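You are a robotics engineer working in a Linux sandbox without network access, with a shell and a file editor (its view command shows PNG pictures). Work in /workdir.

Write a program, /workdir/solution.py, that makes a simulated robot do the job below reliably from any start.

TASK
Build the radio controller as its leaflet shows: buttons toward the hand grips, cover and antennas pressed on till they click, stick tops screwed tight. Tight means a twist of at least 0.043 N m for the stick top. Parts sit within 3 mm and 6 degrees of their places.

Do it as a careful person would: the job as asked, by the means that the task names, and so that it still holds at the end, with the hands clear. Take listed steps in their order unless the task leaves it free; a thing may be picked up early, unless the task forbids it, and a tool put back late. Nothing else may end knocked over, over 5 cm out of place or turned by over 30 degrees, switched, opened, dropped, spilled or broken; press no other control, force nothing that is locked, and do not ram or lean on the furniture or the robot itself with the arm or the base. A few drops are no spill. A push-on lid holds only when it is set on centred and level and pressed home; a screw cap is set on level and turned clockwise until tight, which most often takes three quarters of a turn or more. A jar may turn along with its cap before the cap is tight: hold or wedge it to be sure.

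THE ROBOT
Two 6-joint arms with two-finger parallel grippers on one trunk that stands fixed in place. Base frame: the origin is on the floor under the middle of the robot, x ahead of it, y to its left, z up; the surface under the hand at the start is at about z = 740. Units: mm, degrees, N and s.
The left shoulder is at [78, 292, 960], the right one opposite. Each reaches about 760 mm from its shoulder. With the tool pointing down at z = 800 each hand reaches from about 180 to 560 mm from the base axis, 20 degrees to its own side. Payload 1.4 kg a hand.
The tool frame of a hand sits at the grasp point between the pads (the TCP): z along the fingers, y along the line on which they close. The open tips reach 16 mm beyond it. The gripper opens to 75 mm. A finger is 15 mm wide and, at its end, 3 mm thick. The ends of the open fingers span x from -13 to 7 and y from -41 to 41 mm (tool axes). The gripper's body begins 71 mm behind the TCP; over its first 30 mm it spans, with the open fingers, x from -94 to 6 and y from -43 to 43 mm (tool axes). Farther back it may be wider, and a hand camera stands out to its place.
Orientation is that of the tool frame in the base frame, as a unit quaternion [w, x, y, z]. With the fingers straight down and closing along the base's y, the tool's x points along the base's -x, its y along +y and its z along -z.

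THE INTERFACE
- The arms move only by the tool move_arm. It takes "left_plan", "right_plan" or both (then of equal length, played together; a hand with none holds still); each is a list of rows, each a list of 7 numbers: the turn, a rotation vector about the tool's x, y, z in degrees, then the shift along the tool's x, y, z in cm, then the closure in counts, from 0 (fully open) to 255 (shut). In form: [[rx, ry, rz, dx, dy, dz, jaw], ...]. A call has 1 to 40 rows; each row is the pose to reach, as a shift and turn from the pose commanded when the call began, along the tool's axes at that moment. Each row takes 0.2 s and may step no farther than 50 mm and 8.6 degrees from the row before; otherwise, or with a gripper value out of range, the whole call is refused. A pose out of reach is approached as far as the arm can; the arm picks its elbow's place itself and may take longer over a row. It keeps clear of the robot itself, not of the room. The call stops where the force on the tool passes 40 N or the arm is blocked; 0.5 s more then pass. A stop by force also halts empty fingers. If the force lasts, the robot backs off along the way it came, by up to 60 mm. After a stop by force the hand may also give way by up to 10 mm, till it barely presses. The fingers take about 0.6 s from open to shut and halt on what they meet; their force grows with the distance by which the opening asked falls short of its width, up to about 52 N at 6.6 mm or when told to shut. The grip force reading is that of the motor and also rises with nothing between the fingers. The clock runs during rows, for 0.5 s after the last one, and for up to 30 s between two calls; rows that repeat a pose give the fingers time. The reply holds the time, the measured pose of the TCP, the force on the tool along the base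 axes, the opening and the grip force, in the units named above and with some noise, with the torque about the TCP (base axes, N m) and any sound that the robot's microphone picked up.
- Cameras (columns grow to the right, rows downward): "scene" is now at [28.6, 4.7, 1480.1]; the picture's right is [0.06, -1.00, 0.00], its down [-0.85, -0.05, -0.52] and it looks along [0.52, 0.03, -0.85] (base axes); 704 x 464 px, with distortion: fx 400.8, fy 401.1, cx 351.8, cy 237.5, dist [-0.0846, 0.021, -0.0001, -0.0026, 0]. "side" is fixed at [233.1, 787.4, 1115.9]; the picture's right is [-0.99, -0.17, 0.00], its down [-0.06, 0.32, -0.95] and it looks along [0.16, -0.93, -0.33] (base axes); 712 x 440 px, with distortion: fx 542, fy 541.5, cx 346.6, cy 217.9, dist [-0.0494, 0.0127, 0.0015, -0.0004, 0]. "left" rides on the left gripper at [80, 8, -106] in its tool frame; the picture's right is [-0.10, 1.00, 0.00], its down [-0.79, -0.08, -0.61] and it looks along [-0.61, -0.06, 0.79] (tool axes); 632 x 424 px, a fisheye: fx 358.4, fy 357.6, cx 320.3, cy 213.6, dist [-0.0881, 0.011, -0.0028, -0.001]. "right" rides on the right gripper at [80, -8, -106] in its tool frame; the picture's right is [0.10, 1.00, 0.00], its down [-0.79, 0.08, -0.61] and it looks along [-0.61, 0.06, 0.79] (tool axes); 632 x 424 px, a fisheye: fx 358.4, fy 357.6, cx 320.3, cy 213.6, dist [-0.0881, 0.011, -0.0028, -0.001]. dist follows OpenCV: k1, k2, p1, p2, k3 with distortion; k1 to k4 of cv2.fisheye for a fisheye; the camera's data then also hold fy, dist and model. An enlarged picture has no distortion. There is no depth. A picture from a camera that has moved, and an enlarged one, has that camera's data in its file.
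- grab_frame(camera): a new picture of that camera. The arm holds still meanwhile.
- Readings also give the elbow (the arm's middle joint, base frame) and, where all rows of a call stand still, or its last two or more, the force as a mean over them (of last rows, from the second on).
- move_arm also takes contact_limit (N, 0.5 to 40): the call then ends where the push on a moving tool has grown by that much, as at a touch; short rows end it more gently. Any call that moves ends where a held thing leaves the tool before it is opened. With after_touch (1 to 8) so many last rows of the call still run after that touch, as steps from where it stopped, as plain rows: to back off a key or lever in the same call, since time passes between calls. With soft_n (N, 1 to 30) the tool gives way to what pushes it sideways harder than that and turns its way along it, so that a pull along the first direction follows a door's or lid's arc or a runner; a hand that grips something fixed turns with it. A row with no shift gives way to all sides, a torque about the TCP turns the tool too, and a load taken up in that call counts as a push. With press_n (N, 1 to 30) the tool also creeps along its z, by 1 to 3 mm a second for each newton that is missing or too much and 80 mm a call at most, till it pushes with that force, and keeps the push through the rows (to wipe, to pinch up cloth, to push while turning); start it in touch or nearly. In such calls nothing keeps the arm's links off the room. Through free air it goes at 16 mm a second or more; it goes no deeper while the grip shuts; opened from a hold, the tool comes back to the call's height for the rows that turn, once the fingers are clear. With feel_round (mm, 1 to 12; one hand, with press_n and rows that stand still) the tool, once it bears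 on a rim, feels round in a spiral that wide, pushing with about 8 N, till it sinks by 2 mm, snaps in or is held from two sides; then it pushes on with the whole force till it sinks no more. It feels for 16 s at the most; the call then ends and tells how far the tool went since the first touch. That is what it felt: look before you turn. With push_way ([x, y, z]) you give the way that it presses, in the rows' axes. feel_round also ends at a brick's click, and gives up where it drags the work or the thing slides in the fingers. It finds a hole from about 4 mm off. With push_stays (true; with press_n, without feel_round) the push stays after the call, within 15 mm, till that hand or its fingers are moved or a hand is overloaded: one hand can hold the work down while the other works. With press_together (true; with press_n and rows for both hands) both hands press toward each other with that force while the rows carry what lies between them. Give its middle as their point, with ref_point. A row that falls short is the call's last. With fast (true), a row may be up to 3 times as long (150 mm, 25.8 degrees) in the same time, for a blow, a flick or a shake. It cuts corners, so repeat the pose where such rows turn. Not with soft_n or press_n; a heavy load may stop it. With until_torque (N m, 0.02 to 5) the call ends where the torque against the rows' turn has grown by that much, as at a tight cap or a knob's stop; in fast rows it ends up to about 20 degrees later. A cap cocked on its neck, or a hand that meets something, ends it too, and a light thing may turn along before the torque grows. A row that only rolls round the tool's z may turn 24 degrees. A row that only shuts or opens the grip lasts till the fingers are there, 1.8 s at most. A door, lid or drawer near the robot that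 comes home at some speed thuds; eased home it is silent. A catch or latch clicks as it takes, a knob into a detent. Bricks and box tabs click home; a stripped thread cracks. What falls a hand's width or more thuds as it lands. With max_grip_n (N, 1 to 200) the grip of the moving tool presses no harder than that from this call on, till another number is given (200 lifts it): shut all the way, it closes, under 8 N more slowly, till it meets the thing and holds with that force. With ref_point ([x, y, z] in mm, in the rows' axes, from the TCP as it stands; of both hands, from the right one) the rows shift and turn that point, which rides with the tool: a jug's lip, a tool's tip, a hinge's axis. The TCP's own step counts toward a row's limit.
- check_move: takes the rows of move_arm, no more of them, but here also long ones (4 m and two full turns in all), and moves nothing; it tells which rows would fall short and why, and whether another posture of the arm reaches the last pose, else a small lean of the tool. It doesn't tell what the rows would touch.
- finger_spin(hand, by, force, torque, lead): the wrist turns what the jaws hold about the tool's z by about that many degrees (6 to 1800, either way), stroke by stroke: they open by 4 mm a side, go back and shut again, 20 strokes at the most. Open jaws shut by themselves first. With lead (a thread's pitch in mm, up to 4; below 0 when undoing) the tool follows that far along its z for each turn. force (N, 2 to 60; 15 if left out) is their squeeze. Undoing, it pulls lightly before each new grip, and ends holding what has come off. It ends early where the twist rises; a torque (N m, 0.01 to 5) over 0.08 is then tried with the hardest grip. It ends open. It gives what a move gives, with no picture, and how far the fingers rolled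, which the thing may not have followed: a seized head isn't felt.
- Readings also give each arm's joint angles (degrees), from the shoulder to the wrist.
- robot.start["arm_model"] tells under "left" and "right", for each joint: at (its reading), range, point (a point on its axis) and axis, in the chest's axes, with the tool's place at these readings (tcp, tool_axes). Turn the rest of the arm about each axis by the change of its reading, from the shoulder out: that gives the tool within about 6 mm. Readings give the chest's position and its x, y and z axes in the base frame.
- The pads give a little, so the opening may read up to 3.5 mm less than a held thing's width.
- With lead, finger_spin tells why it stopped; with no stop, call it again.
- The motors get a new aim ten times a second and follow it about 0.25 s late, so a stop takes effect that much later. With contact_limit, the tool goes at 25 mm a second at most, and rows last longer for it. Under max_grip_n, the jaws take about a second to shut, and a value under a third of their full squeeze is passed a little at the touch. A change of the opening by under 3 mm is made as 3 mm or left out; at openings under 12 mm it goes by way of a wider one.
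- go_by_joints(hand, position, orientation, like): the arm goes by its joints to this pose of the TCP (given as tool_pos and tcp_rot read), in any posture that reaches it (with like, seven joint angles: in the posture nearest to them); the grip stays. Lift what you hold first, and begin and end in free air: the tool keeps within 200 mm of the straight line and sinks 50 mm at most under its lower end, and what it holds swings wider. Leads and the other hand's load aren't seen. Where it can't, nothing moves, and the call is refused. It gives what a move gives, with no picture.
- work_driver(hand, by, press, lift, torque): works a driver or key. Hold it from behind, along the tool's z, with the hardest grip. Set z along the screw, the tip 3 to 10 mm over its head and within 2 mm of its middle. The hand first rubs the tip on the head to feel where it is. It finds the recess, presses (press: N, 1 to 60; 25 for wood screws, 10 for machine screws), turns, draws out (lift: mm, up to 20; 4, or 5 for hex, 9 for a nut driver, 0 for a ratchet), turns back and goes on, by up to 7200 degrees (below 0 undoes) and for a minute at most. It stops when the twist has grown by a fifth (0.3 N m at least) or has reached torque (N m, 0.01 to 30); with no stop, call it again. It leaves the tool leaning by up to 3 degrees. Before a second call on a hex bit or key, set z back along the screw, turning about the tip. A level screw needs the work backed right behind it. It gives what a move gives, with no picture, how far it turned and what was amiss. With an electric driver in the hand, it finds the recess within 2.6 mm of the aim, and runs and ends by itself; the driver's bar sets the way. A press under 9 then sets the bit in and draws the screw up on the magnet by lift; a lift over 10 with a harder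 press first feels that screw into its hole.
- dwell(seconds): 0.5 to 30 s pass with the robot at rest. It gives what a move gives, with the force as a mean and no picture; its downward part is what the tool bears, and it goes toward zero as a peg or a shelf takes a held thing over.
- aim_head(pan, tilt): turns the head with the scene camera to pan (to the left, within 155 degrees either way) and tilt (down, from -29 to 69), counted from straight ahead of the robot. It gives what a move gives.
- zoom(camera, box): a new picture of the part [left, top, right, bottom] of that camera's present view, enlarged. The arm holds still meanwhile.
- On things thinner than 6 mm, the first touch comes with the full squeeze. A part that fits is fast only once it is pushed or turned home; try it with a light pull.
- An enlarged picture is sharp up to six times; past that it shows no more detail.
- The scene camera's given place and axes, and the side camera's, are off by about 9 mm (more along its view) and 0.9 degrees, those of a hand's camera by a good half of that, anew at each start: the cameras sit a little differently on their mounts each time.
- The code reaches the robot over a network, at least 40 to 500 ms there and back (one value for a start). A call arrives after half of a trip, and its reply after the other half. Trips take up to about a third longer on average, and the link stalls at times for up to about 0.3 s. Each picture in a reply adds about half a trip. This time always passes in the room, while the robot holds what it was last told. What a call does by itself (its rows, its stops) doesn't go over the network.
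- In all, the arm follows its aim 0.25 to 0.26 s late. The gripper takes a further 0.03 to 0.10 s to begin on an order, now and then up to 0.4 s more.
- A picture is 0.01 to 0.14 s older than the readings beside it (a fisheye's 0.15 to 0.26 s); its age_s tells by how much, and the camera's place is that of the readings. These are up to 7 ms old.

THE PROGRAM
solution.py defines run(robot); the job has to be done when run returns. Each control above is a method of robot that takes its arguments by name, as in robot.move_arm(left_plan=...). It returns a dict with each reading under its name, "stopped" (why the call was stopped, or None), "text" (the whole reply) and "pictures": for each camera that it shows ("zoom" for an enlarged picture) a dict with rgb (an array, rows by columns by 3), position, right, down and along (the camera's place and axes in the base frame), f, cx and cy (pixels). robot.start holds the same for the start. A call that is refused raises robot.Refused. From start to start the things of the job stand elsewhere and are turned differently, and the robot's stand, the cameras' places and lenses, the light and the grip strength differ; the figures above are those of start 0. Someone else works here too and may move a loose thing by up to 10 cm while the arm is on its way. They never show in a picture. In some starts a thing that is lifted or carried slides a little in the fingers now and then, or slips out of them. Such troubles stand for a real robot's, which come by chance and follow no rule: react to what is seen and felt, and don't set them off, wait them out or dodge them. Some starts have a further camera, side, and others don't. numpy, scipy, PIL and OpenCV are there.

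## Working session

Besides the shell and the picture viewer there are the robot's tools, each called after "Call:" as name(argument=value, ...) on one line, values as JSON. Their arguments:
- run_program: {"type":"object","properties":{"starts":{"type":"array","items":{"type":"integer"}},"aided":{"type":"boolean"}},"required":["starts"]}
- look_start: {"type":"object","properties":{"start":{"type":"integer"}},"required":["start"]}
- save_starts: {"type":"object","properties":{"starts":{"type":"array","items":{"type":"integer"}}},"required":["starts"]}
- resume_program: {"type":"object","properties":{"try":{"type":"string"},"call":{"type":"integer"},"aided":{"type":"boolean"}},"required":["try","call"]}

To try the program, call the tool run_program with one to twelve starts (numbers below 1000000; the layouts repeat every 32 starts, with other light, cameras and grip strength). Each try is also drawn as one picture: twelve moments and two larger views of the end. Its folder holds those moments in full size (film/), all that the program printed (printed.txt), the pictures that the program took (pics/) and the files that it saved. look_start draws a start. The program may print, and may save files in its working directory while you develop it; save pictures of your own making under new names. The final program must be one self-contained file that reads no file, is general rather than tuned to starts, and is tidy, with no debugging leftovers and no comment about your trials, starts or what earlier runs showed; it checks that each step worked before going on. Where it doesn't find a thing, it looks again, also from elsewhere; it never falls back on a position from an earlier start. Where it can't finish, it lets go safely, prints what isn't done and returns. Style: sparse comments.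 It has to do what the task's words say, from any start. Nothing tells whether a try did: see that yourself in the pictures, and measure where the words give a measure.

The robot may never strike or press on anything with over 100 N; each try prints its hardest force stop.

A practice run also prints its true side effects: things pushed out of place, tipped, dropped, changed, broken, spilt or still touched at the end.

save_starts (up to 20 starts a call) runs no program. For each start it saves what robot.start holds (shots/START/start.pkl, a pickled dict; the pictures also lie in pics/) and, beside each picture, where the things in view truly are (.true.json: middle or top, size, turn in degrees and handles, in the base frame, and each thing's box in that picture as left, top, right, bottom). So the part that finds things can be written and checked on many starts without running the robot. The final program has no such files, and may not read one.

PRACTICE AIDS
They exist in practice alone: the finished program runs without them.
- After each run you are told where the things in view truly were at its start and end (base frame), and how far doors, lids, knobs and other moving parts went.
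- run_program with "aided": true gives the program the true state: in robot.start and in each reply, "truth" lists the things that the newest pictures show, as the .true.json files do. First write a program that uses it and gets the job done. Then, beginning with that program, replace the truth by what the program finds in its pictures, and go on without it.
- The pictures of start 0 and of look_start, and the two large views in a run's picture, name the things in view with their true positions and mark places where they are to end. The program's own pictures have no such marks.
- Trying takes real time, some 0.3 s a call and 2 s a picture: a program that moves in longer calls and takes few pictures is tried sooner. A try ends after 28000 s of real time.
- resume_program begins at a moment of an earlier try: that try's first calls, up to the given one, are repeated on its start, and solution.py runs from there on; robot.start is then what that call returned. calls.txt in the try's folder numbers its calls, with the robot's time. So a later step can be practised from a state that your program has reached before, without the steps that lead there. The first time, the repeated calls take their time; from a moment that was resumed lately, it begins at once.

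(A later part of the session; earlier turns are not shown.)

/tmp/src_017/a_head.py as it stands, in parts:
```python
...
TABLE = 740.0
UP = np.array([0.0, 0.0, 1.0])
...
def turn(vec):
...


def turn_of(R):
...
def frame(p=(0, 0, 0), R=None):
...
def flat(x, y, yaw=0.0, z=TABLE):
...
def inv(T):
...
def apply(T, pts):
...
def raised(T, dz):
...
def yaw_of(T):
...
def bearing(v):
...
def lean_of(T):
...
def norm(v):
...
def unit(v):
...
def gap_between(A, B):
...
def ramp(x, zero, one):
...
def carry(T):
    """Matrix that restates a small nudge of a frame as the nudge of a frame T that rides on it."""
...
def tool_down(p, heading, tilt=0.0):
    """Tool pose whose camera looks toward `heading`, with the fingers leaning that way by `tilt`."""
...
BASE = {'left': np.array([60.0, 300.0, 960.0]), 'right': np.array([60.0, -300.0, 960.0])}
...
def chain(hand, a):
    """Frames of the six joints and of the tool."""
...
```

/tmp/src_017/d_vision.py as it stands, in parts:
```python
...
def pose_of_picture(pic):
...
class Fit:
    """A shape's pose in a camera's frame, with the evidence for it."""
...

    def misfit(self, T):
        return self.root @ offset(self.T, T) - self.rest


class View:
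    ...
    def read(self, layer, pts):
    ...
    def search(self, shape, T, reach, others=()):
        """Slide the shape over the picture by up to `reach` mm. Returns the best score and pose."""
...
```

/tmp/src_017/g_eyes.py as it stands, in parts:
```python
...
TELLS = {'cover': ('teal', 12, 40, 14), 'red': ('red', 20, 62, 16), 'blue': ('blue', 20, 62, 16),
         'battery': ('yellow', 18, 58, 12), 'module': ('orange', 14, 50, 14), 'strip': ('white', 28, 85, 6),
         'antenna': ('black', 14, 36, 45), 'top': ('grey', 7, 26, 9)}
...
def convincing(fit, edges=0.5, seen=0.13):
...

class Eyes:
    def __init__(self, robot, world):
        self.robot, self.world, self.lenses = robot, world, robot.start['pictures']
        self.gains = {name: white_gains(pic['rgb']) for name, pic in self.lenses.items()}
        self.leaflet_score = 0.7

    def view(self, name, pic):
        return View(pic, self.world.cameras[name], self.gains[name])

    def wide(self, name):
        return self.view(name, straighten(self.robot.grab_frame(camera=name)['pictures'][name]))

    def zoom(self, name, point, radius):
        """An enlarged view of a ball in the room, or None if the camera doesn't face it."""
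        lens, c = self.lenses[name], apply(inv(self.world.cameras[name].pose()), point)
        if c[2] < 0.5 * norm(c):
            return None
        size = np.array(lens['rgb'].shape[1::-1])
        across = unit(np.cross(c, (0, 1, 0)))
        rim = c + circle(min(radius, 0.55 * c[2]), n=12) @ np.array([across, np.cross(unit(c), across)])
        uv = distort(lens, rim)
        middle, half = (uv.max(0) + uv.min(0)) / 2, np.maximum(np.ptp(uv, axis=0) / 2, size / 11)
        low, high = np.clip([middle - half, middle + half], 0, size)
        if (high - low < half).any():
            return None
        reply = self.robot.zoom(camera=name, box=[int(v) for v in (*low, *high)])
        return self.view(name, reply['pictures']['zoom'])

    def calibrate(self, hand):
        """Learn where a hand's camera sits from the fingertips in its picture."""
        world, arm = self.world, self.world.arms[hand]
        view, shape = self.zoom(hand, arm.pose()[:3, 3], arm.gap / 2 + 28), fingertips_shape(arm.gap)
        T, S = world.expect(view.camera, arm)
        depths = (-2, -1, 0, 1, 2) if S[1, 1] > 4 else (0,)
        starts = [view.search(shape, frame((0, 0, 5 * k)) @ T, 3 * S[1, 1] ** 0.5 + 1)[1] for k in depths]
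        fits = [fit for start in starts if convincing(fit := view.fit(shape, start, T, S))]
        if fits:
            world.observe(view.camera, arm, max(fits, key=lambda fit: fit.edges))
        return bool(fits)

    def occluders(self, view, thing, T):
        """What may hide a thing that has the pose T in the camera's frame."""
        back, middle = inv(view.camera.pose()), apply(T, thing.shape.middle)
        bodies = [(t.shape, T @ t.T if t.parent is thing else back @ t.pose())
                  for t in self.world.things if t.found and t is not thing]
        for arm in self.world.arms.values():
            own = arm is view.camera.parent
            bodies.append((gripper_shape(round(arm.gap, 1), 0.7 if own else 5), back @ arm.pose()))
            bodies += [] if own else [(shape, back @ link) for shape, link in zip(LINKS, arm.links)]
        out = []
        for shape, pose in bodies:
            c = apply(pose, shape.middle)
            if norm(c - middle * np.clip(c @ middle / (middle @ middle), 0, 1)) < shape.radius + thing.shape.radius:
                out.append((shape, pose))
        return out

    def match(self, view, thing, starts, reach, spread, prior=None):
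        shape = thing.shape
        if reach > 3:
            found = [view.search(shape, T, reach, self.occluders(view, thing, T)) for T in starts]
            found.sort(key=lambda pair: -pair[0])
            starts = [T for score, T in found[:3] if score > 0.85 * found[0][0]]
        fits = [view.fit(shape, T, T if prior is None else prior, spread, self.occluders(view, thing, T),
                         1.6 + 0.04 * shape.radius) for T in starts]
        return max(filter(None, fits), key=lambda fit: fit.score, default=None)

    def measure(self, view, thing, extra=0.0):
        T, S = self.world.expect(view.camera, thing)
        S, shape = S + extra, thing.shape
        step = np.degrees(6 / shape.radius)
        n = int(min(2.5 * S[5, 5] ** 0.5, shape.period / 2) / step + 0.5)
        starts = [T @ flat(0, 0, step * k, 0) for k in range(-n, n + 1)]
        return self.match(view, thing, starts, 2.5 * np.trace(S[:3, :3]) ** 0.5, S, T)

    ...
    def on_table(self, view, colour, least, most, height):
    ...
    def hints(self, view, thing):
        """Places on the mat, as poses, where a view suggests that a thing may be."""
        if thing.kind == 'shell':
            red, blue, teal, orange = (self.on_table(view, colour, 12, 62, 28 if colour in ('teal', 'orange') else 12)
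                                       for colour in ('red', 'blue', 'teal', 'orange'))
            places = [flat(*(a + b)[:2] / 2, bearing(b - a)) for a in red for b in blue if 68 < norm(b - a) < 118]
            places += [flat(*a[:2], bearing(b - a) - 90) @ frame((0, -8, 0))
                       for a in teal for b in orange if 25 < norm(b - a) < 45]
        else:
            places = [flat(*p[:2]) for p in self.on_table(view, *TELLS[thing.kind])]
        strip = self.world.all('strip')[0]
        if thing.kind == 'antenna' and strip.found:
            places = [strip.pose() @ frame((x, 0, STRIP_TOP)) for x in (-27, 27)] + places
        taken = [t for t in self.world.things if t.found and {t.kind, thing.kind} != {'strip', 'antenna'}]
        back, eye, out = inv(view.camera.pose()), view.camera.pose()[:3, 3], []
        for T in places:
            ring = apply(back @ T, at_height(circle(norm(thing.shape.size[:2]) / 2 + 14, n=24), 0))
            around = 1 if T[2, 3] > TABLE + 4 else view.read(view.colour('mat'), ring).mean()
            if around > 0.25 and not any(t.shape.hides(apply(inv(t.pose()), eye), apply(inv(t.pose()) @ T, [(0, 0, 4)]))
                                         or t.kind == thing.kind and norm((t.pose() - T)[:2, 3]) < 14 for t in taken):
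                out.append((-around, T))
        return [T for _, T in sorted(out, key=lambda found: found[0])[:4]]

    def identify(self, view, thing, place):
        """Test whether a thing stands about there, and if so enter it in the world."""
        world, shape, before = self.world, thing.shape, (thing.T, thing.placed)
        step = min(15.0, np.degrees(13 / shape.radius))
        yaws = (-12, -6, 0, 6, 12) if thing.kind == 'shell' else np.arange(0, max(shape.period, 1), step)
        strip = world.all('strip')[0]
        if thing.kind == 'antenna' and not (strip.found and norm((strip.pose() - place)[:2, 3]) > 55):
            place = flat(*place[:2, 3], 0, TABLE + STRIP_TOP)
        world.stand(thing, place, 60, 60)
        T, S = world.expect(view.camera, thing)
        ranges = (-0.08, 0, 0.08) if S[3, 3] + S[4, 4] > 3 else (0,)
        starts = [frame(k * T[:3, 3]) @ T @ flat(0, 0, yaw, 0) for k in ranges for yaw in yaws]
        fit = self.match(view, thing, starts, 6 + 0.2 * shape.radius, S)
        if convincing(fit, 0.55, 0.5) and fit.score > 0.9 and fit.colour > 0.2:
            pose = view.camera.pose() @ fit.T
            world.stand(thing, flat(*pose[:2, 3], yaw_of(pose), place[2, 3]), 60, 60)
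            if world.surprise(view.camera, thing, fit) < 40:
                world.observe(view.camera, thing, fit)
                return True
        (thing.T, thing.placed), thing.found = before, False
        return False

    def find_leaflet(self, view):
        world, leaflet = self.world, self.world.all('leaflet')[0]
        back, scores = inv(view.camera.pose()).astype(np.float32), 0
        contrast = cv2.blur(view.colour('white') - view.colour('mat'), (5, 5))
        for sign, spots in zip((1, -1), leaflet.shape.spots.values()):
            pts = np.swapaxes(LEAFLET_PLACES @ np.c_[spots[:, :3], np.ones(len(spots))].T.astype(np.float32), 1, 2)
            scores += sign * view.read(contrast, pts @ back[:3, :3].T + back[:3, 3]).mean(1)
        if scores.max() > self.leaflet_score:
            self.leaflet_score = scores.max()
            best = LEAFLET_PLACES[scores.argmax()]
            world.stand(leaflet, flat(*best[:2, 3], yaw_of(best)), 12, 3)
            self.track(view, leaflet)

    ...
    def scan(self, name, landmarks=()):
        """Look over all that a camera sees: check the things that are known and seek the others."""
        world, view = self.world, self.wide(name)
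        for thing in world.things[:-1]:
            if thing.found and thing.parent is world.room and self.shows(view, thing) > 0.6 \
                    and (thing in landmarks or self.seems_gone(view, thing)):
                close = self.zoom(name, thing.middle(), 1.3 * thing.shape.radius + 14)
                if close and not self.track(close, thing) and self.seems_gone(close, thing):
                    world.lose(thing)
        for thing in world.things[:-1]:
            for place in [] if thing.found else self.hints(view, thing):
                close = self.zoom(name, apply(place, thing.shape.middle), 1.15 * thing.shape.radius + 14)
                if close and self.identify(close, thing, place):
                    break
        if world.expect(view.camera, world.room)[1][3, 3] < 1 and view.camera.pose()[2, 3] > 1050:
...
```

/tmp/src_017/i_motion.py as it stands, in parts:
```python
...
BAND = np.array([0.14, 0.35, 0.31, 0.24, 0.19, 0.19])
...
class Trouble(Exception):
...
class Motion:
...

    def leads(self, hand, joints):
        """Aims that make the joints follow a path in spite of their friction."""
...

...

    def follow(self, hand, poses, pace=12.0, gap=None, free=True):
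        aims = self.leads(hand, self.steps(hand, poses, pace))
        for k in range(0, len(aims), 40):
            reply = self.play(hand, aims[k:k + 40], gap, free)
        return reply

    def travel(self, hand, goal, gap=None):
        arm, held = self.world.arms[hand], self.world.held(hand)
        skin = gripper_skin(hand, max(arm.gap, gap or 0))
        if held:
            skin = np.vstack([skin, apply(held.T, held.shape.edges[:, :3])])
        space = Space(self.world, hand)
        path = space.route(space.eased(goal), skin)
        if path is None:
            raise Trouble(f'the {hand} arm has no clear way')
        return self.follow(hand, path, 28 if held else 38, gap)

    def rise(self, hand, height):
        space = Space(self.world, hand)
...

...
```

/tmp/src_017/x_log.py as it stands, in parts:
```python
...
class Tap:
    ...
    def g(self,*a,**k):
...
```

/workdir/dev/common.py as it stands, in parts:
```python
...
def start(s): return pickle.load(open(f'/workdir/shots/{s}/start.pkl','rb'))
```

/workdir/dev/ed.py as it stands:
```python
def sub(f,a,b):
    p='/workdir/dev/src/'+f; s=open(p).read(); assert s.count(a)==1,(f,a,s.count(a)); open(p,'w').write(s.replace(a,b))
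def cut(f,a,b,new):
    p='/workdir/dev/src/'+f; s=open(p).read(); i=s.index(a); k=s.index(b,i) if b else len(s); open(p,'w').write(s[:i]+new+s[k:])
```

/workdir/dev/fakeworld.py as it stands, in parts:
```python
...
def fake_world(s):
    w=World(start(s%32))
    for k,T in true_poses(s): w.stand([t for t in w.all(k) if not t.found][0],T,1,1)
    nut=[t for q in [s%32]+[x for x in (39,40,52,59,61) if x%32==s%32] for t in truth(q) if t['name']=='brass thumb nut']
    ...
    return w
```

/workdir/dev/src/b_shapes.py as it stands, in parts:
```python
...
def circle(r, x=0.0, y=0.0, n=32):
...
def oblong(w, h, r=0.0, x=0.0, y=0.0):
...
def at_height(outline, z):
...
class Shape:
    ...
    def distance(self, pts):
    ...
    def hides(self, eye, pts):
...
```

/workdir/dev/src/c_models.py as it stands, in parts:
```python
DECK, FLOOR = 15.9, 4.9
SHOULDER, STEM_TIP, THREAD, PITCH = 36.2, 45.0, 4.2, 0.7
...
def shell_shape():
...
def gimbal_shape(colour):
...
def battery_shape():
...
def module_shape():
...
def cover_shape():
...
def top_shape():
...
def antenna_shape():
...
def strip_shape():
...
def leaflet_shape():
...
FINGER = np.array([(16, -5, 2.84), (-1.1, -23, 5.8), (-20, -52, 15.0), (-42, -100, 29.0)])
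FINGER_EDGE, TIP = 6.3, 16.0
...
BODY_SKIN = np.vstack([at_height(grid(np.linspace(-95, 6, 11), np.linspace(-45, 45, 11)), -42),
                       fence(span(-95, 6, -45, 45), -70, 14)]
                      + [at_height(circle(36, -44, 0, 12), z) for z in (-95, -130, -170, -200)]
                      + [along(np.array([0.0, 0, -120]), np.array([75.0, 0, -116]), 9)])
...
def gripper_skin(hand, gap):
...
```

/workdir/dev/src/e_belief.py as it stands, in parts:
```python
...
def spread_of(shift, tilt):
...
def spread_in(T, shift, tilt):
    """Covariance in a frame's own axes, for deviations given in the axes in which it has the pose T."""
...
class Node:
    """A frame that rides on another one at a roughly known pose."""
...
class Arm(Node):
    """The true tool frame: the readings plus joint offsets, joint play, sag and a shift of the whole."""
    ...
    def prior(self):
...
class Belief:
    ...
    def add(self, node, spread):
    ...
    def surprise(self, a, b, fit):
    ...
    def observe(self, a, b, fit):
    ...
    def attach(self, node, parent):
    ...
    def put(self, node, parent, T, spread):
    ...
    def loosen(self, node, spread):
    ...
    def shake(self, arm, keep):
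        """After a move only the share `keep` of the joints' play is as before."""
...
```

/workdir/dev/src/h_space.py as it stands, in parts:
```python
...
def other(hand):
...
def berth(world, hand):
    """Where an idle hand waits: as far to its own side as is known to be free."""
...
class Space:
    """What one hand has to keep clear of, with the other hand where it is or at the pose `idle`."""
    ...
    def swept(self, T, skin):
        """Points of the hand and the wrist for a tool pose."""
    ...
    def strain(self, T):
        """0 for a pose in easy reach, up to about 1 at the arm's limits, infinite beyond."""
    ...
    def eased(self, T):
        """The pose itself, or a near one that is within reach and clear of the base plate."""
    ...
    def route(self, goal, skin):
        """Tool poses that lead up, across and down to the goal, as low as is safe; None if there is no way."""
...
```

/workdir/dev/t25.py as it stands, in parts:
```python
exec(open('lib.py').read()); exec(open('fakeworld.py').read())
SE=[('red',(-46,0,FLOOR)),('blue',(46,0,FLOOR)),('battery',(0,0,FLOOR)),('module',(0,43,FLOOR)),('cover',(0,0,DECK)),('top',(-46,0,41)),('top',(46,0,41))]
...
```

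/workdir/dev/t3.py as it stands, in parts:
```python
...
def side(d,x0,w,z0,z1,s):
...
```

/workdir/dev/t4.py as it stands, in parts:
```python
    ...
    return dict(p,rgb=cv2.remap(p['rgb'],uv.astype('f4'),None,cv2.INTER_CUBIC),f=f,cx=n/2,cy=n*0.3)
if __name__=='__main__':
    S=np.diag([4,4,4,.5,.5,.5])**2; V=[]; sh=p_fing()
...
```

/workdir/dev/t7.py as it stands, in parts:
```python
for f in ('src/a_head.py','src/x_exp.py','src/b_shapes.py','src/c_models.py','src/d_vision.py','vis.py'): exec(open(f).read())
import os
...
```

```bash
cd /workdir/dev; cat > src/f_world.py <<'E'


# ------------------------------------------------------------------- world

SHAPES = {'shell': shell_shape(), 'cover': cover_shape(), 'red': gimbal_shape('red'), 'blue': gimbal_shape('blue'),
          'battery': battery_shape(), 'module': module_shape(), 'strip': strip_shape(), 'antenna': antenna_shape(),
          'top': top_shape(), 'leaflet': leaflet_shape()}
STRIP_TOP = 8.0
TABLE_SPOTS = at_height(grid(np.arange(100, 1000, 20), np.arange(-700, 700, 20)), TABLE)
# How far a thing's height and lean may be off, in mm and degrees.
STANDING, LYING, PERCHED = (0.1, 0.05), (0.7, 1.5), (10, 15)


class Thing(Node):
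    """`placed`: an obstacle. `found`: its pose is known. `astray`: it may have fallen. `fast`: clicked or tight."""

    def __init__(self, kind, room):
        super().__init__(room)
        self.kind, self.shape = kind, SHAPES[kind]
        self.placed = self.found = self.astray = self.built = self.fast = False
        self.mishaps = []

    def middle(self):
        return apply(self.pose(), self.shape.middle)

    def heights(self):
        return self.shape.heights(self.pose())

    def lies(self):
        return lean_of(self.pose()) > 48


class World(Belief):
    def __init__(self, start):
        super().__init__()
        self.room, self.arms, self.cameras = Node(), {hand: Arm(hand) for hand in HANDS}, {}
        for arm in self.arms.values():
            self.add(arm, arm.prior()).read(start)
        for name, pic in start['pictures'].items():
            mount = self.arms.get(name, self.room)
            spread = spread_of(4.5, 0.45) if name in HANDS else spread_of(7, 0.6)
            self.cameras[name] = self.add(Node(mount, inv(mount.pose()) @ pose_of_picture(pic)), spread)
        *self.things, self.leaflet = [self.add(Thing(kind, self.room), np.eye(6))
                                      for kind in SHAPES for _ in range(2 if kind in ('antenna', 'top') else 1)]
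        self.shell, self.cover, self.strip = (self.all(kind)[0] for kind in ('shell', 'cover', 'strip'))
        self.mat = np.zeros(len(TABLE_SPOTS), bool)
        self.open_air = np.vstack([oblong(920, 520, 60)] + [a.pose()[:2, 3] + circle(125) for a in self.arms.values()])

    def all(self, kind):
        return [t for t in self.things if t.kind == kind]

    def held(self, hand):
        return next((t for t in self.things if t.parent is self.arms[hand]), None)

    def stand(self, thing, T, shift, yaw, play=STANDING):
        self.put(thing, self.room, T, spread_in(T, (shift, shift, play[0]), (play[1], play[1], yaw)))
        thing.placed = thing.found = True

    def jostle(self, thing, shift, yaw):
        self.loosen(thing, spread_in(thing.pose(), (shift, shift, 0), (0, 0, yaw)))

    def lose(self, thing):
        """The thing has to be sought again. Until then the place where it last stood stays an obstacle."""
        thing.astray |= thing.parent is not self.room
        thing.placed, thing.found, thing.built = not isinstance(thing.parent, Arm), False, False
        self.attach(thing, self.room)

    def with_parts(self, thing):
        return [thing] + [t for t in self.things if t.parent is thing]

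    def nearest(self, point):
        return min((t.shape.distance(apply(inv(t.pose()), [point]))[0] for t in self.things if t.found), default=np.inf)

    def mat_spots(self):
        solid = cv2.blur(self.mat.reshape(-1, 70).astype(np.float32), (3, 3))
        return TABLE_SPOTS[(solid.ravel() > 0.4) & self.mat, :2]

    def pinch(self, part, arm, grasp):
        """The closed fingers centre a part and turn its sides toward their pads."""
        self.attach(part, arm)
        point, skew, M = grasp.point, abs(grasp.skew) / 2, carry(frame(-grasp.point))
        self.loosen(part, M @ (spread_in(part.T, (0.6 + skew / 5, 4, 0.5), (3, 1, 4)) + spread_of(0, (0, 0, skew))) @ M.T)
        across = grasp.across if part.shape.period else unit(part.T[1, :3] * [1, 1, 0])
        T = frame(R=turn(np.degrees(np.cross(part.T[:3, :3] @ across, (0, 1, 0)))) @ part.T[:3, :3])
        T[:3, 3] = apply(part.T, point) * [1, 0, 1] - apply(T, point)
        rows = [np.r_[across, np.radians(np.cross(point, across))] / (0.3 + skew / 10),
                np.r_[0, 0, 0, np.cross(UP, across)] / 0.5, np.r_[0, 0, 0, UP] / (0.5 + skew)]
        self.observe(arm, part, Fit(T, np.array(rows)))
E
python3 - <<'E'
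from ed import *
sub('g_eyes.py',"for t in self.world.things if t.found and t is not thing]","for t in self.world.things + [self.world.leaflet] if t.found and t is not thing]")
cut('g_eyes.py',"    def match(self","    def measure(","""    def ranked(self, view, thing, starts, reach):
        \"\"\"The starting poses slid to where they suit the picture, with their scores, the best first.\"\"\"
        found = [view.search(thing.shape, T, reach, self.occluders(view, thing, T)) for T in starts]
        return sorted(found, key=lambda pair: -pair[0])

    def match(self, view, thing, starts, reach, spread, prior=None):
        shape = thing.shape
        if reach > 3:
            found = self.ranked(view, thing, starts, reach)
            starts = [T for score, T in found[:3] if score > 0.85 * found[0][0]]
        fits = [view.fit(shape, T, T if prior is None else prior, spread, self.occluders(view, thing, T),
                         1.6 + 0.04 * shape.radius) for T in starts]
        return max(filter(None, fits), key=lambda fit: fit.score, default=None)

""")
sub('g_eyes.py',"""        strip = self.world.all('strip')[0]
        if thing.kind == 'antenna' and strip.found:
            places = [strip.pose() @ frame((x, 0, STRIP_TOP)) for x in (-27, 27)] + places""","""        if thing.kind == 'antenna' and self.world.strip.found:
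            places = [self.world.strip.pose() @ frame((x, 0, STRIP_TOP)) for x in (-27, 27)] + places""")
sub('g_eyes.py',"""        strip = world.all('strip')[0]
        if thing.kind == 'antenna' and not (strip.found and norm((strip.pose() - place)[:2, 3]) > 55):""","""        if thing.kind == 'antenna' and not (world.strip.found and norm((world.strip.pose() - place)[:2, 3]) > 55):""")
sub('g_eyes.py',"self.world, self.world.all('leaflet')[0]","self.world, self.world.leaflet")
sub('g_eyes.py',"    def find_leaflet(self","""    def any_pose(self, view, thing, point, reach):
        \"\"\"The best fit of a thing near a point, on its foot or its side, level or perched on something else.\"\"\"
        shape, back = thing.shape, inv(view.camera.pose())
        perched = self.world.nearest(np.r_[point[:2], TABLE + 5]) < shape.radius + reach
        step = min(15.0, np.degrees(8 / shape.radius))
        leans = grid((-16, 0, 16), (-16, 0, 16)) if perched else [(0, 0)]
        fits = []
        for rest, period in ((np.eye(4), max(shape.period, 1)), (shape.lying, 360 * (thing.kind != 'cover'))):
            height = TABLE + apply(rest, shape.middle)[2] + 12 * perched
            middle = apply(back, point) * (view.camera.pose()[2, 3] - height) / (view.camera.pose()[2, 3] - point[2])
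            starts = [frame(middle, (back @ flat(0, 0, yaw) @ rest)[:3, :3]) @ frame(-shape.middle)
                      for yaw in np.arange(0, period, step)]
            for _, T in self.ranked(view, thing, starts, reach)[:3]:
                middle = apply(T, shape.middle)
                starts = [frame(middle + depth * unit(middle), turn(back[:3, :2] @ lean) @ T[:3, :3]) @ frame(-shape.middle)
                          for lean in leans for depth in ((-16, 0, 14) if perched and middle[2] < 400 else (0,))]
                spread = spread_in(inv(back) @ T, (30, 30, 10), (15, 15, 30))
                if fit := self.match(view, thing, starts, 8, spread):
                    fits.append(self.match(view, thing, [fit.T], 0, spread) or fit)
        return max(fits, key=merit, default=None)

    def find_fallen(self, name, view, thing):
        \"\"\"Seek a thing in any pose: where it was last, and at patches of its colour near there.\"\"\"
        world, shape, last = self.world, thing.shape, thing.middle()
        colour, least, most, _ = TELLS[thing.kind]
        spots = [(p, 14) for p in self.on_table(view, colour, 0.7 * least, 1.3 * most, 15)
                 if 15 < norm((p - last)[:2]) < 220 and not any(t.found and norm((t.middle() - p)[:2]) < 12 for t in world.things)]
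        spots.sort(key=lambda spot: norm(spot[0] - last))
        best = None
        for point, reach in [(np.r_[last[:2], min(last[2], TABLE + 25)], 30)] + spots[:3]:
            close = self.zoom(name, point, shape.radius + reach + 4)
            fit = close and self.any_pose(close, thing, point, reach)
            if merit(fit) > max(merit(best), 1.05):
                best = fit
        if best is None:
            return
        pose = view.camera.pose() @ best.T
        rest, play = (shape.lying, LYING) if lean_of(pose) > 48 else (np.eye(4), STANDING)
        if rest is shape.lying and not shape.period:
            best = best.turned(bearing(pose[2]) - 90)
            pose = view.camera.pose() @ best.T
        spot = pose @ inv(rest)
        choices = [(flat(*spot[:2, 3], yaw_of(spot)) @ rest, play)]
        if world.nearest(apply(pose, shape.middle)) < shape.radius and -6 < shape.heights(pose).min() - TABLE < 50:
            choices.append((pose, PERCHED))
        before = thing.T, thing.placed
        for T, play in choices:
            world.stand(thing, T, 60, 60, play)
            if world.surprise(view.camera, thing, best) < 20:
                return world.observe(view.camera, thing, best)
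        (thing.T, thing.placed), thing.found = before, False

    def find_leaflet(self""")
sub('g_eyes.py',"class Eyes:","""def merit(fit):
    return fit.score - 0.4 * ramp(fit.seen, 0.6, 0.2) if convincing(fit, 0.55, 0.25) else 0.0


class Eyes:""")
s=open('src/g_eyes.py').read().replace("world.things[:-1]","world.things"); open('src/g_eyes.py','w').write(s)
sub('g_eyes.py',"""        for thing in world.things:
            for place in [] if""","""        for thing in world.things:
            if thing.astray and not thing.found:
                self.find_fallen(name, view, thing)
            for place in [] if""")
sub('d_vision.py',"""    def misfit(self, T):""","""    def turned(self, yaw):
        \"\"\"The same fit for a round shape that is turned about its axis.\"\"\"
        D = flat(0, 0, yaw, 0)
        return Fit(self.T @ D, self.root @ carry(inv(D)), self.rest, self.edges, self.colour, self.seen)

    def misfit(self, T):""")
cut('i_motion.py',"    def __init__(self, robot, world):","    def leads(","""    def __init__(self, robot, world):
        self.robot, self.world = robot, world
        self.aim = {hand: arm.joints for hand, arm in world.arms.items()}
        self.jaw = {hand: 0 for hand in HANDS}
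        self.clicks = 0

    def play(self, hand, aims, gap=None, free=True, **options):
        arm, back = self.world.arms[hand], inv(chain(hand, self.aim[hand])[-1])
        if gap is not None:
            self.jaw[hand] = int(np.clip(round(255 * (1 - gap / 75)), 0, 255))
        steps = [back @ chain(hand, a)[-1] for a in aims]
        rows = [[*map(float, turn_of(D)), *map(float, D[:3, 3] / 10), self.jaw[hand]] for D in steps]
        try:
            before, reply = arm.joints, self.robot.move_arm(**{hand + '_plan': rows}, **options)
        except self.robot.Refused as refusal:
            raise Trouble(f'a move of the {hand} arm was refused: {refusal}')
        arm.read(reply)
        self.world.shake(arm, (0.95 if free else 0.5) * np.exp(-np.abs(arm.joints - before).sum() / 40))
        self.clicks += 'snap' in reply['text'] or 'click' in reply['text']
        self.aim[hand] = aims[-1]
        if reply['stopped'] or 'out of reach' in reply['text']:
            self.aim[hand] = arm.joints
            raise Trouble(f"{hand} arm: {str(reply['stopped'] or 'out of reach').split(';')[0]}")
        if free and np.abs(arm.joints - aims[-1]).max() > 4.5:
            raise Trouble(f'the {hand} arm is held back by something')
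        return reply

    def settle(self, hand):
        \"\"\"Wait till the arm has stopped swinging, and mend what is known of its aim.\"\"\"
        arm = self.world.arms[hand]
        for _ in range(5):
            before = arm.joints
            self.play(hand, [self.aim[hand]])
            if np.abs(arm.joints - before).max() < 0.25:
                break
        self.aim[hand] = self.aim[hand] + 0.15 * np.clip(arm.joints - self.aim[hand], -1, 1) \\
            - 0.15 * np.clip(arm.joints - self.aim[hand], -BAND, BAND)

    def relax(self, hand):
        self.play(hand, np.linspace(self.aim[hand], self.world.arms[hand].joints, 6)[1:], free=False)

""")
cut('i_motion.py',"    def follow(self","    def rise(","""    def follow(self, hand, poses, pace=12.0, gap=None, free=True):
        aims = self.leads(hand, self.steps(hand, poses, pace))
        for k in range(0, len(aims), 40):
            self.play(hand, aims[k:k + 40], gap, free)

    def travel(self, hand, goal, gap=None):
        arm, held = self.world.arms[hand], self.world.held(hand)
        skin = gripper_skin(hand, max(arm.gap, gap or 0))[::2]
        if held:
            skin = np.vstack([skin, apply(held.T, held.shape.skin())])
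        space = Space(self.world, hand)
        path = space.route(space.eased(goal), skin)
        if path is None:
            raise Trouble(f'the {hand} arm has no clear way')
        self.follow(hand, path, 25 if held else 34, gap)
        self.settle(hand)

""")
E
cat > src/j_plan.py <<'E'


# ---------------------------------------------------------------- planning

# Sides to pinch as (heading, width), heights for the fingers' lowest point, and how high the pinched wall is.
HOLDS = {'red': ([(0, 40)], (12.5,), 22), 'blue': ([(0, 40)], (12.5,), 22),
         'battery': ([(0, 30), (90, 46)], (12.3,), 20.6), 'module': ([(0, 14), (90, 44)], (13.5, 17), 25.7),
         'cover': ([(0, 58), (180, 58)], (4.5,), 14.2), 'top': ([(0, 15)], (4,), 16.6),
         'antenna': ([(0, 13.5)], (24, 36, 48), 84)}
# How far from its foot a part is pinched when it lies on its side.
WAISTS = {'red': (13,), 'blue': (13,), 'battery': (13,), 'module': (16,), 'top': (10,), 'antenna': (36, 52), 'cover': ()}
TILTS = (-35, -30, -24, -12, 0, 8, 16, 23, 30, 36, 41, 45, 48, 51, 54, 56, 58, 60)
PAD = np.array([(x, 0, z) for z in np.arange(-12, TIP + 0.1) for x in np.arange(FINGER_EDGE, -30, -1)
                if x > np.interp(-z, -FINGER[:, 0], FINGER[:, 1])])


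class Grasp:
    """A tool pose in a part's frame. One with `slack` is askew or off centre, and only fit to fetch the part."""

    def __init__(self, heading, width, low, wall, tilt, spot=(0, 0), skew=0, slack=0, rest=np.eye(4)):
        pad = apply(tool_down((0, 0, 0), heading + skew, tilt), PAD)
        lift = low - pad[:, 2].min()
        touch = pad[pad[:, 2] + lift < min(wall, low + 13)].mean(0)
        self.T = inv(rest) @ tool_down((*(spot - touch[:2]), lift), heading + skew, tilt)
        self.point = apply(inv(rest), (*spot, touch[2] + lift))
        self.across = (inv(rest) @ flat(0, 0, heading))[:3, 1]
        self.width, self.tilt, self.skew, self.slack = width, tilt, skew, slack


def usable(kind, grasps):
    return [g for g in grasps if SHAPES[kind].distance(apply(g.T, BODY_SKIN)).min() > 5]


@functools.cache
def square_grasps(kind):
    sides, lows, wall = HOLDS[kind]
    return usable(kind, [Grasp(*side, low, wall, tilt) for side in sides for low in lows for tilt in TILTS])


@functools.cache
def lying_grasps(kind):
    shape, width = SHAPES[kind], HOLDS[kind][0][-1][1]
    low = max(shape.size[1] / 2 - 6, 2.5)
    return usable(kind, [Grasp(heading, width, low, shape.size[1], tilt, (0, shape.size[2] / 2 - waist), rest=shape.lying)
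                         for heading in (-90, 90) for waist in WAISTS[kind] for tilt in TILTS])


@functools.cache
def rough_grasps(kind):
    (sides, lows, wall), shape, out = HOLDS[kind], SHAPES[kind], []
    if kind == 'cover':
        return [Grasp(heading, 14, 7, wall, tilt, (x, 0), slack=2)
                for heading, x in grid((-90, 90), (-66.5, 66.5)) for tilt in (-20, -10, 0, 10, 20)]
    for (heading, width), tilt in grid(sides, TILTS):
        low = wall - 7 if tilt > 50 and kind != 'antenna' else lows[-1]
        length, ahead = shape.size[:2].sum() - width, turn((0, 0, heading))[:2, 0]
        skews = [s for s in range(-42, 43, 14) if np.tan(np.radians(abs(s))) <= length / width * bool(shape.period)]
        for skew, shift in grid(skews, {0, 7 - length / 2, length / 2 - 7} if shape.period else (-1.5,)):
            slack = width * np.cos(np.radians(skew)) + min(length, 34) * np.sin(np.radians(abs(skew))) - width + 1
            out.append(Grasp(heading, width, low, wall, tilt, shift * ahead, skew, slack))
    return usable(kind, out)


class Hold:
    """A grasp by one hand of a part at `pose`, whose frame is turned by `twist`, with `spare` mm to open the fingers."""

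    def __init__(self, cost, hand, grasp, pose=None, twist=None, spare=0):
        self.cost, self.hand, self.grasp, self.pose, self.twist, self.spare = cost, hand, grasp, pose, twist, spare

    def tool(self):
        return self.pose @ self.twist @ self.grasp.T

    def opening(self):
        return self.grasp.width + self.grasp.slack + self.spare


def cheapest(holds, count):
    """For each hand the cheapest holds that can be had."""
    holds = sorted((h for h in holds if h.cost < np.inf), key=lambda h: h.cost)
    return [h for h in holds if h in [k for k in holds if k.hand == h.hand][:count]]


class Planner:
    def __init__(self, world, part, without=()):
        self.world, self.part, self.shape = world, part, part.shape
        self.spaces = {hand: Space(world, hand, (part, *without), berth(world, other(hand))) for hand in HANDS}
        self.twists = [flat(0, 0, yaw, 0) for yaw in range(0, 360, self.shape.period or 15)]

    def bad_luck(self, hand, T):
        return sum(np.exp(-norm(np.divide(gap_between(T, tool), (30, 20))) ** 2)
                   for unlucky, tool in self.part.mishaps if unlucky == hand)

    def crowding(self, hand, T, gap):
        space = self.spaces[hand]
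        pts = space.swept(T, gripper_skin(hand, gap))
        room = space.room(np.vstack([pts, pts[::2] + 45 * UP]), space.things + space.tall)
        return np.inf if room < -0.3 else 1.5 * ramp(room, 8, 0) ** 3

    def blindness(self, hand, T, pose):
        """The share of the part that tall things hide from the hand's camera."""
        eye = apply(T, self.world.cameras[hand].T[:3, 3])
        pts = apply(pose, self.shape.middle) + np.outer(np.linspace(-0.5, 0.5, 5) * self.shape.size[1], T[:3, 1])
        return np.mean(sum(shape.hides(apply(inv(P), eye), apply(inv(P), pts)) for shape, P, _ in self.spaces[hand].things
                           if shape.size[2] > 50) > 0)

    def hold(self, hand, grasp, pose, twists=None):
        """The easiest way for a hand to have that grasp at that pose."""
        space, best = self.spaces[hand], Hold(np.inf, hand, grasp)
        for twist in twists or self.twists:
            T = pose @ twist @ grasp.T
            if T[2, 2] > -0.4 or abs(T[2, 1]) > 0.6:
                continue
            cost = space.strain(T) + ((180 - lean_of(T)) / 45) ** 2 + (4 * T[2, 1]) ** 2 + lean_of(twist) / 15 \
                + grasp.point[2] / 150 + (1.5 + (grasp.skew / 35) ** 2) * bool(grasp.slack)
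            if cost < best.cost:
                cost += 0.3 * space.strain(space.eased(raised(T, 20))) + 0.7 * self.bad_luck(hand, T)
            for spare, toll in ((10, 0), (3.5, 1)):
                if cost + toll < best.cost:
                    total = cost + toll + self.crowding(hand, T, grasp.width + grasp.slack + spare)
                    if total < best.cost and (total := total + 4 * self.blindness(hand, T, pose)) < best.cost:
                        best = Hold(total, hand, grasp, pose, twist, spare)
        return best

    def holds(self, grasps, pose):
        return [self.hold(hand, grasp, pose) for hand, grasp in grid(HANDS, grasps)]

    def free_spots(self, rest, yaws, count=16):
        """Poses on the mat with room to set the part down."""
        space = self.spaces['left']
        things, radius = space.things + space.tall[:-3], norm(apply(rest, self.shape.skin())[:, :2]).max()
        rim = ConvexHull(np.vstack([self.world.mat_spots(), [T[:2, 3] for _, T, _ in things]])).equations
        spots = TABLE_SPOTS[(TABLE_SPOTS[:, :2] @ rim[:, :2].T + rim[:, 2]).max(1) < -22 - radius / 2]

        def room(pts):
            return np.min([shape.distance(apply(inv(T), at_height(pts[:, :2], TABLE + 3))) for shape, T, _ in things], 0)
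        far = np.array([norm(spots[:, :2] - b[:2]) for b in BASE.values()])
        worth = np.minimum(room(spots) - radius, 50) - 0.4 * (far.max(0) - 470).clip(0) - (far.min(0) - 480).clip(0)
        chosen = []
        for spot in spots[np.argsort(-worth + (290 - spots[:, 0]).clip(0))]:
            if len(chosen) < count and all(norm(spot - near) > 35 for near in chosen):
                chosen.append(spot)
        places = [flat(*spot[:2], yaw) @ rest for spot, yaw in grid(chosen, yaws)]
        return [T for T in places if room(apply(T, self.shape.edges[::3, :3])).min() > 10]

    def upright_spots(self, count=16):
        return self.free_spots(np.eye(4), range(0, self.shape.period or 1, 30), count)

    def stood_up(self, hold, place):
        """The hold with which a part is left standing at a place, if need be tipped on an edge so that it falls upright."""
        if self.part.kind == 'antenna' or hold.grasp.T[2, 2] < -0.9:
            return self.hold(hold.hand, hold.grasp, place)
        edge = self.shape.size[1] / 2
        tips = [frame((0, s * edge, 0), turn((-s * angle, 0, 0))) @ frame((0, -s * edge, 0))
                for s, angle in grid((-1, 1), (8, 15)) if self.part.lies()]
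        return self.hold(hold.hand, hold.grasp, place, [twist @ tip for tip, twist in grid([np.eye(4)] + tips, self.twists)])

    def stopovers(self, takes, places, onward):
        """Ways to put the part at one of the places, so that one of the holds `onward` can be had there."""
        ways = []
        for place in places if takes and onward else []:
            rest = min(h.cost + self.hold(h.hand, h.grasp, place).cost for h in onward)
            for take in takes if rest < np.inf else []:
                stop = self.stood_up(take, place) if lean_of(place) < 1 else self.hold(take.hand, take.grasp, place)
                ways.append((take.cost + stop.cost + rest, take, stop, False))
        return ways

    def takes(self):
        kind, pose = self.part.kind, self.part.pose()
        if self.part.lies():
            return self.holds(lying_grasps(kind), pose)
        takes = self.holds(square_grasps(kind), pose)
        return takes + (self.holds(rough_grasps(kind), pose) if min(h.cost for h in takes) > 4 else [])

    def plan(self, goal, held=None):
        """The holds at which to take the part and to leave it, and whether that is the goal or a stop on the way."""
        @functools.cache
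        def seat(hand, grasp):
            hold = Hold(np.inf, hand, grasp) if grasp.slack else self.hold(hand, grasp, goal)
            hold.cost += ((180 - lean_of(grasp.T)) / 36) ** 4
            return hold

        def best(ways):
            return min(ways, key=lambda way: way[0], default=(np.inf,))
        kind, lies = self.part.kind, self.part.lies()
        takes = [held] if held else cheapest(self.takes(), 200)
        direct = best([(t.cost + seat(t.hand, t.grasp).cost, t, seat(t.hand, t.grasp), True) for t in takes])
        seats = cheapest([seat(*way) for way in grid(HANDS, square_grasps(kind))], 2)
        toll = 12 if kind == 'antenna' else 1.5
        if not takes or not seats:
            return None
        if direct[0] <= takes[0].cost + seats[0].cost + toll:
            return direct[1:]
        steep = [t for t in takes if t.grasp.T[2, 2] < -0.4]
        way = best(self.stopovers(cheapest(steep, 6 if lies else 3), self.upright_spots(8 if lies else 16), seats))
        if lies and min(way[0], direct[0]) == np.inf:
            grasps = [g for g in lying_grasps(kind) if g.T[2, 2] < -0.4]
            onward = cheapest([self.stood_up(Hold(0, *way), place)
                               for way in grid(HANDS, grasps) for place in self.upright_spots(3)], 4)
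            way = best(self.stopovers(cheapest(takes, 2), self.free_spots(self.shape.lying, range(0, 360, 45), 5), onward))
        way = direct if direct[0] <= way[0] + toll else way
        return way[1:] if way[0] < np.inf else None

    def strokes(self):
        """The hold from which a stick top is best turned, and how far it turns clockwise from there."""
        pose, best = flat(*self.part.pose()[:2, 3], 0, self.part.pose()[2, 3]), (np.inf, None, 0)
        for hand, grasp in grid(HANDS, square_grasps('top')):
            costs = []
            for twist in self.twists:
                T = raised(pose, -THREAD) @ twist @ grasp.T
                cost = self.spaces[hand].strain(T) + (grasp.tilt / 60) ** 2
                costs.append(cost if cost == np.inf else cost + 0.5 * (self.crowding(hand, T, 23) + self.bad_luck(hand, T)))
            for k, n in grid(range(len(costs)), range(2, 15)):
                cost = 14 / n + 0.6 * max(costs[k - i] for i in range(n + 1))
                if cost < best[0]:
                    best = cost, Hold(cost, hand, grasp, pose, self.twists[k], 9), 15 * n
        if best[1] is None:
            raise Trouble('no way to turn the stick top')
        return best[1:]
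E
cat > t12.py <<'E'
exec(open('lib.py').read()); exec(open('fakeworld.py').read())
SE=[('red',(-46,0,0,FLOOR)),('blue',(46,0,0,FLOOR)),('battery',(0,0,90,FLOOR)),('module',(0,43,0,FLOOR)),('cover',(0,0,0,DECK)),('top',(-46,0,0,45)),('top',(46,0,0,45)),('antenna',(-54,43,0,DECK)),('antenna',(54,43,0,DECK))]
def chain_plan(w,t,p):
    o=t.kind[:3]+':'
    for i in range(4):
        r=Planner(w,t).plan(w.shell.pose()@flat(*p))
        if not r: return o+'XXX'
        a,b,fin=r; g=a.grasp
        o+=f'{a.hand[0]}{g.tilt}'+(f'~{g.skew}' if g.slack else '')+('!' if a.spare<5 else '')+(f'/{lean_of(b.twist):.0f}' if lean_of(b.twist)>1 else '')+('' if fin else '>')
        if fin: return o
        w.stand(t,b.pose,1,1)
    return o+'LOOP'
if __name__=='__main__':
  for s in map(int,sys.argv[1:]):
    w=fake_world(s); out=[]; t0=time.time()
    for k,p in SE:
        c=[t for t in w.all(k) if not t.built and t.found]
        t=min(c,key=lambda t:min(norm(t.middle()-b) for b in BASE.values()))
        out.append(chain_plan(w,t,p)); w.put(t,w.shell,flat(*p),np.eye(6)); t.built=True
    print(s,' '.join(out),f'{time.time()-t0:.0f}s',flush=True)
E
sed -i 's/w.stand(\[t for t in w.all(k) if not t.found\]\[0\],T,1,1)/w.stand([t for t in w.all(k)+[w.leaflet] if not t.found][0],T,1,1)/' fakeworld.py
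(python3 t12.py 1 8 13 28 2 > /tmp/a.txt 2>&1 &) ; python3 t12.py 7 12 18 20 26; sleep 5; cat /tmp/a.txt
```

```text
7 red:l0 blu:l16 bat:r23 mod:r54~28>l8 cov:l8 top:r0 top:r48>l-12 ant:r30 ant:r36 5s
12 red:l0 blu:l23 bat:l58~0!>l0 mod:r30 cov:r30>l8 top:l0 top:l-12 ant:r41 ant:r45 5s
18 red:l-12 blu:l0 bat:l0 mod:r41~0>l0 cov:r-12>l0 top:r36 top:r23 ant:r23 ant:r0 7s
20 red:l-12 blu:l0 bat:r16 mod:l30 cov:r0 top:r-24 top:XXX ant:r0 ant:r-12 3s
26 red:l-12 blu:l51~-14>l0 bat:r8>l0 mod:l16 cov:l0 top:l0 top:r-24>l0 ant:l30 ant:l41 6s
1 red:l0 blu:r-12 bat:r0 mod:r0 cov:r-20~0>l16 top:l-24 top:r0 ant:r0 ant:r0 4s
8 red:r0 blu:r0 bat:r0 mod:r0 cov:r-20~0>r0 top:r-12 top:r-24 ant:r0 ant:r0 3s
13 red:r0 blu:r0 bat:r0 mod:r-24>r0 cov:r-10~0>r0 top:r54>r0 top:r-30 ant:r0 ant:r0 6s
28 red:l8 blu:r0 bat:XXX mod:r0 cov:r-20~0>r0 top:XXX top:r0 ant:r0 ant:r0 5s
2 red:l-24~-14>l0 blu:l-24 bat:r23 mod:l30 cov:l0 top:l0 top:r-12 ant:l0 ant:l23 5s
```

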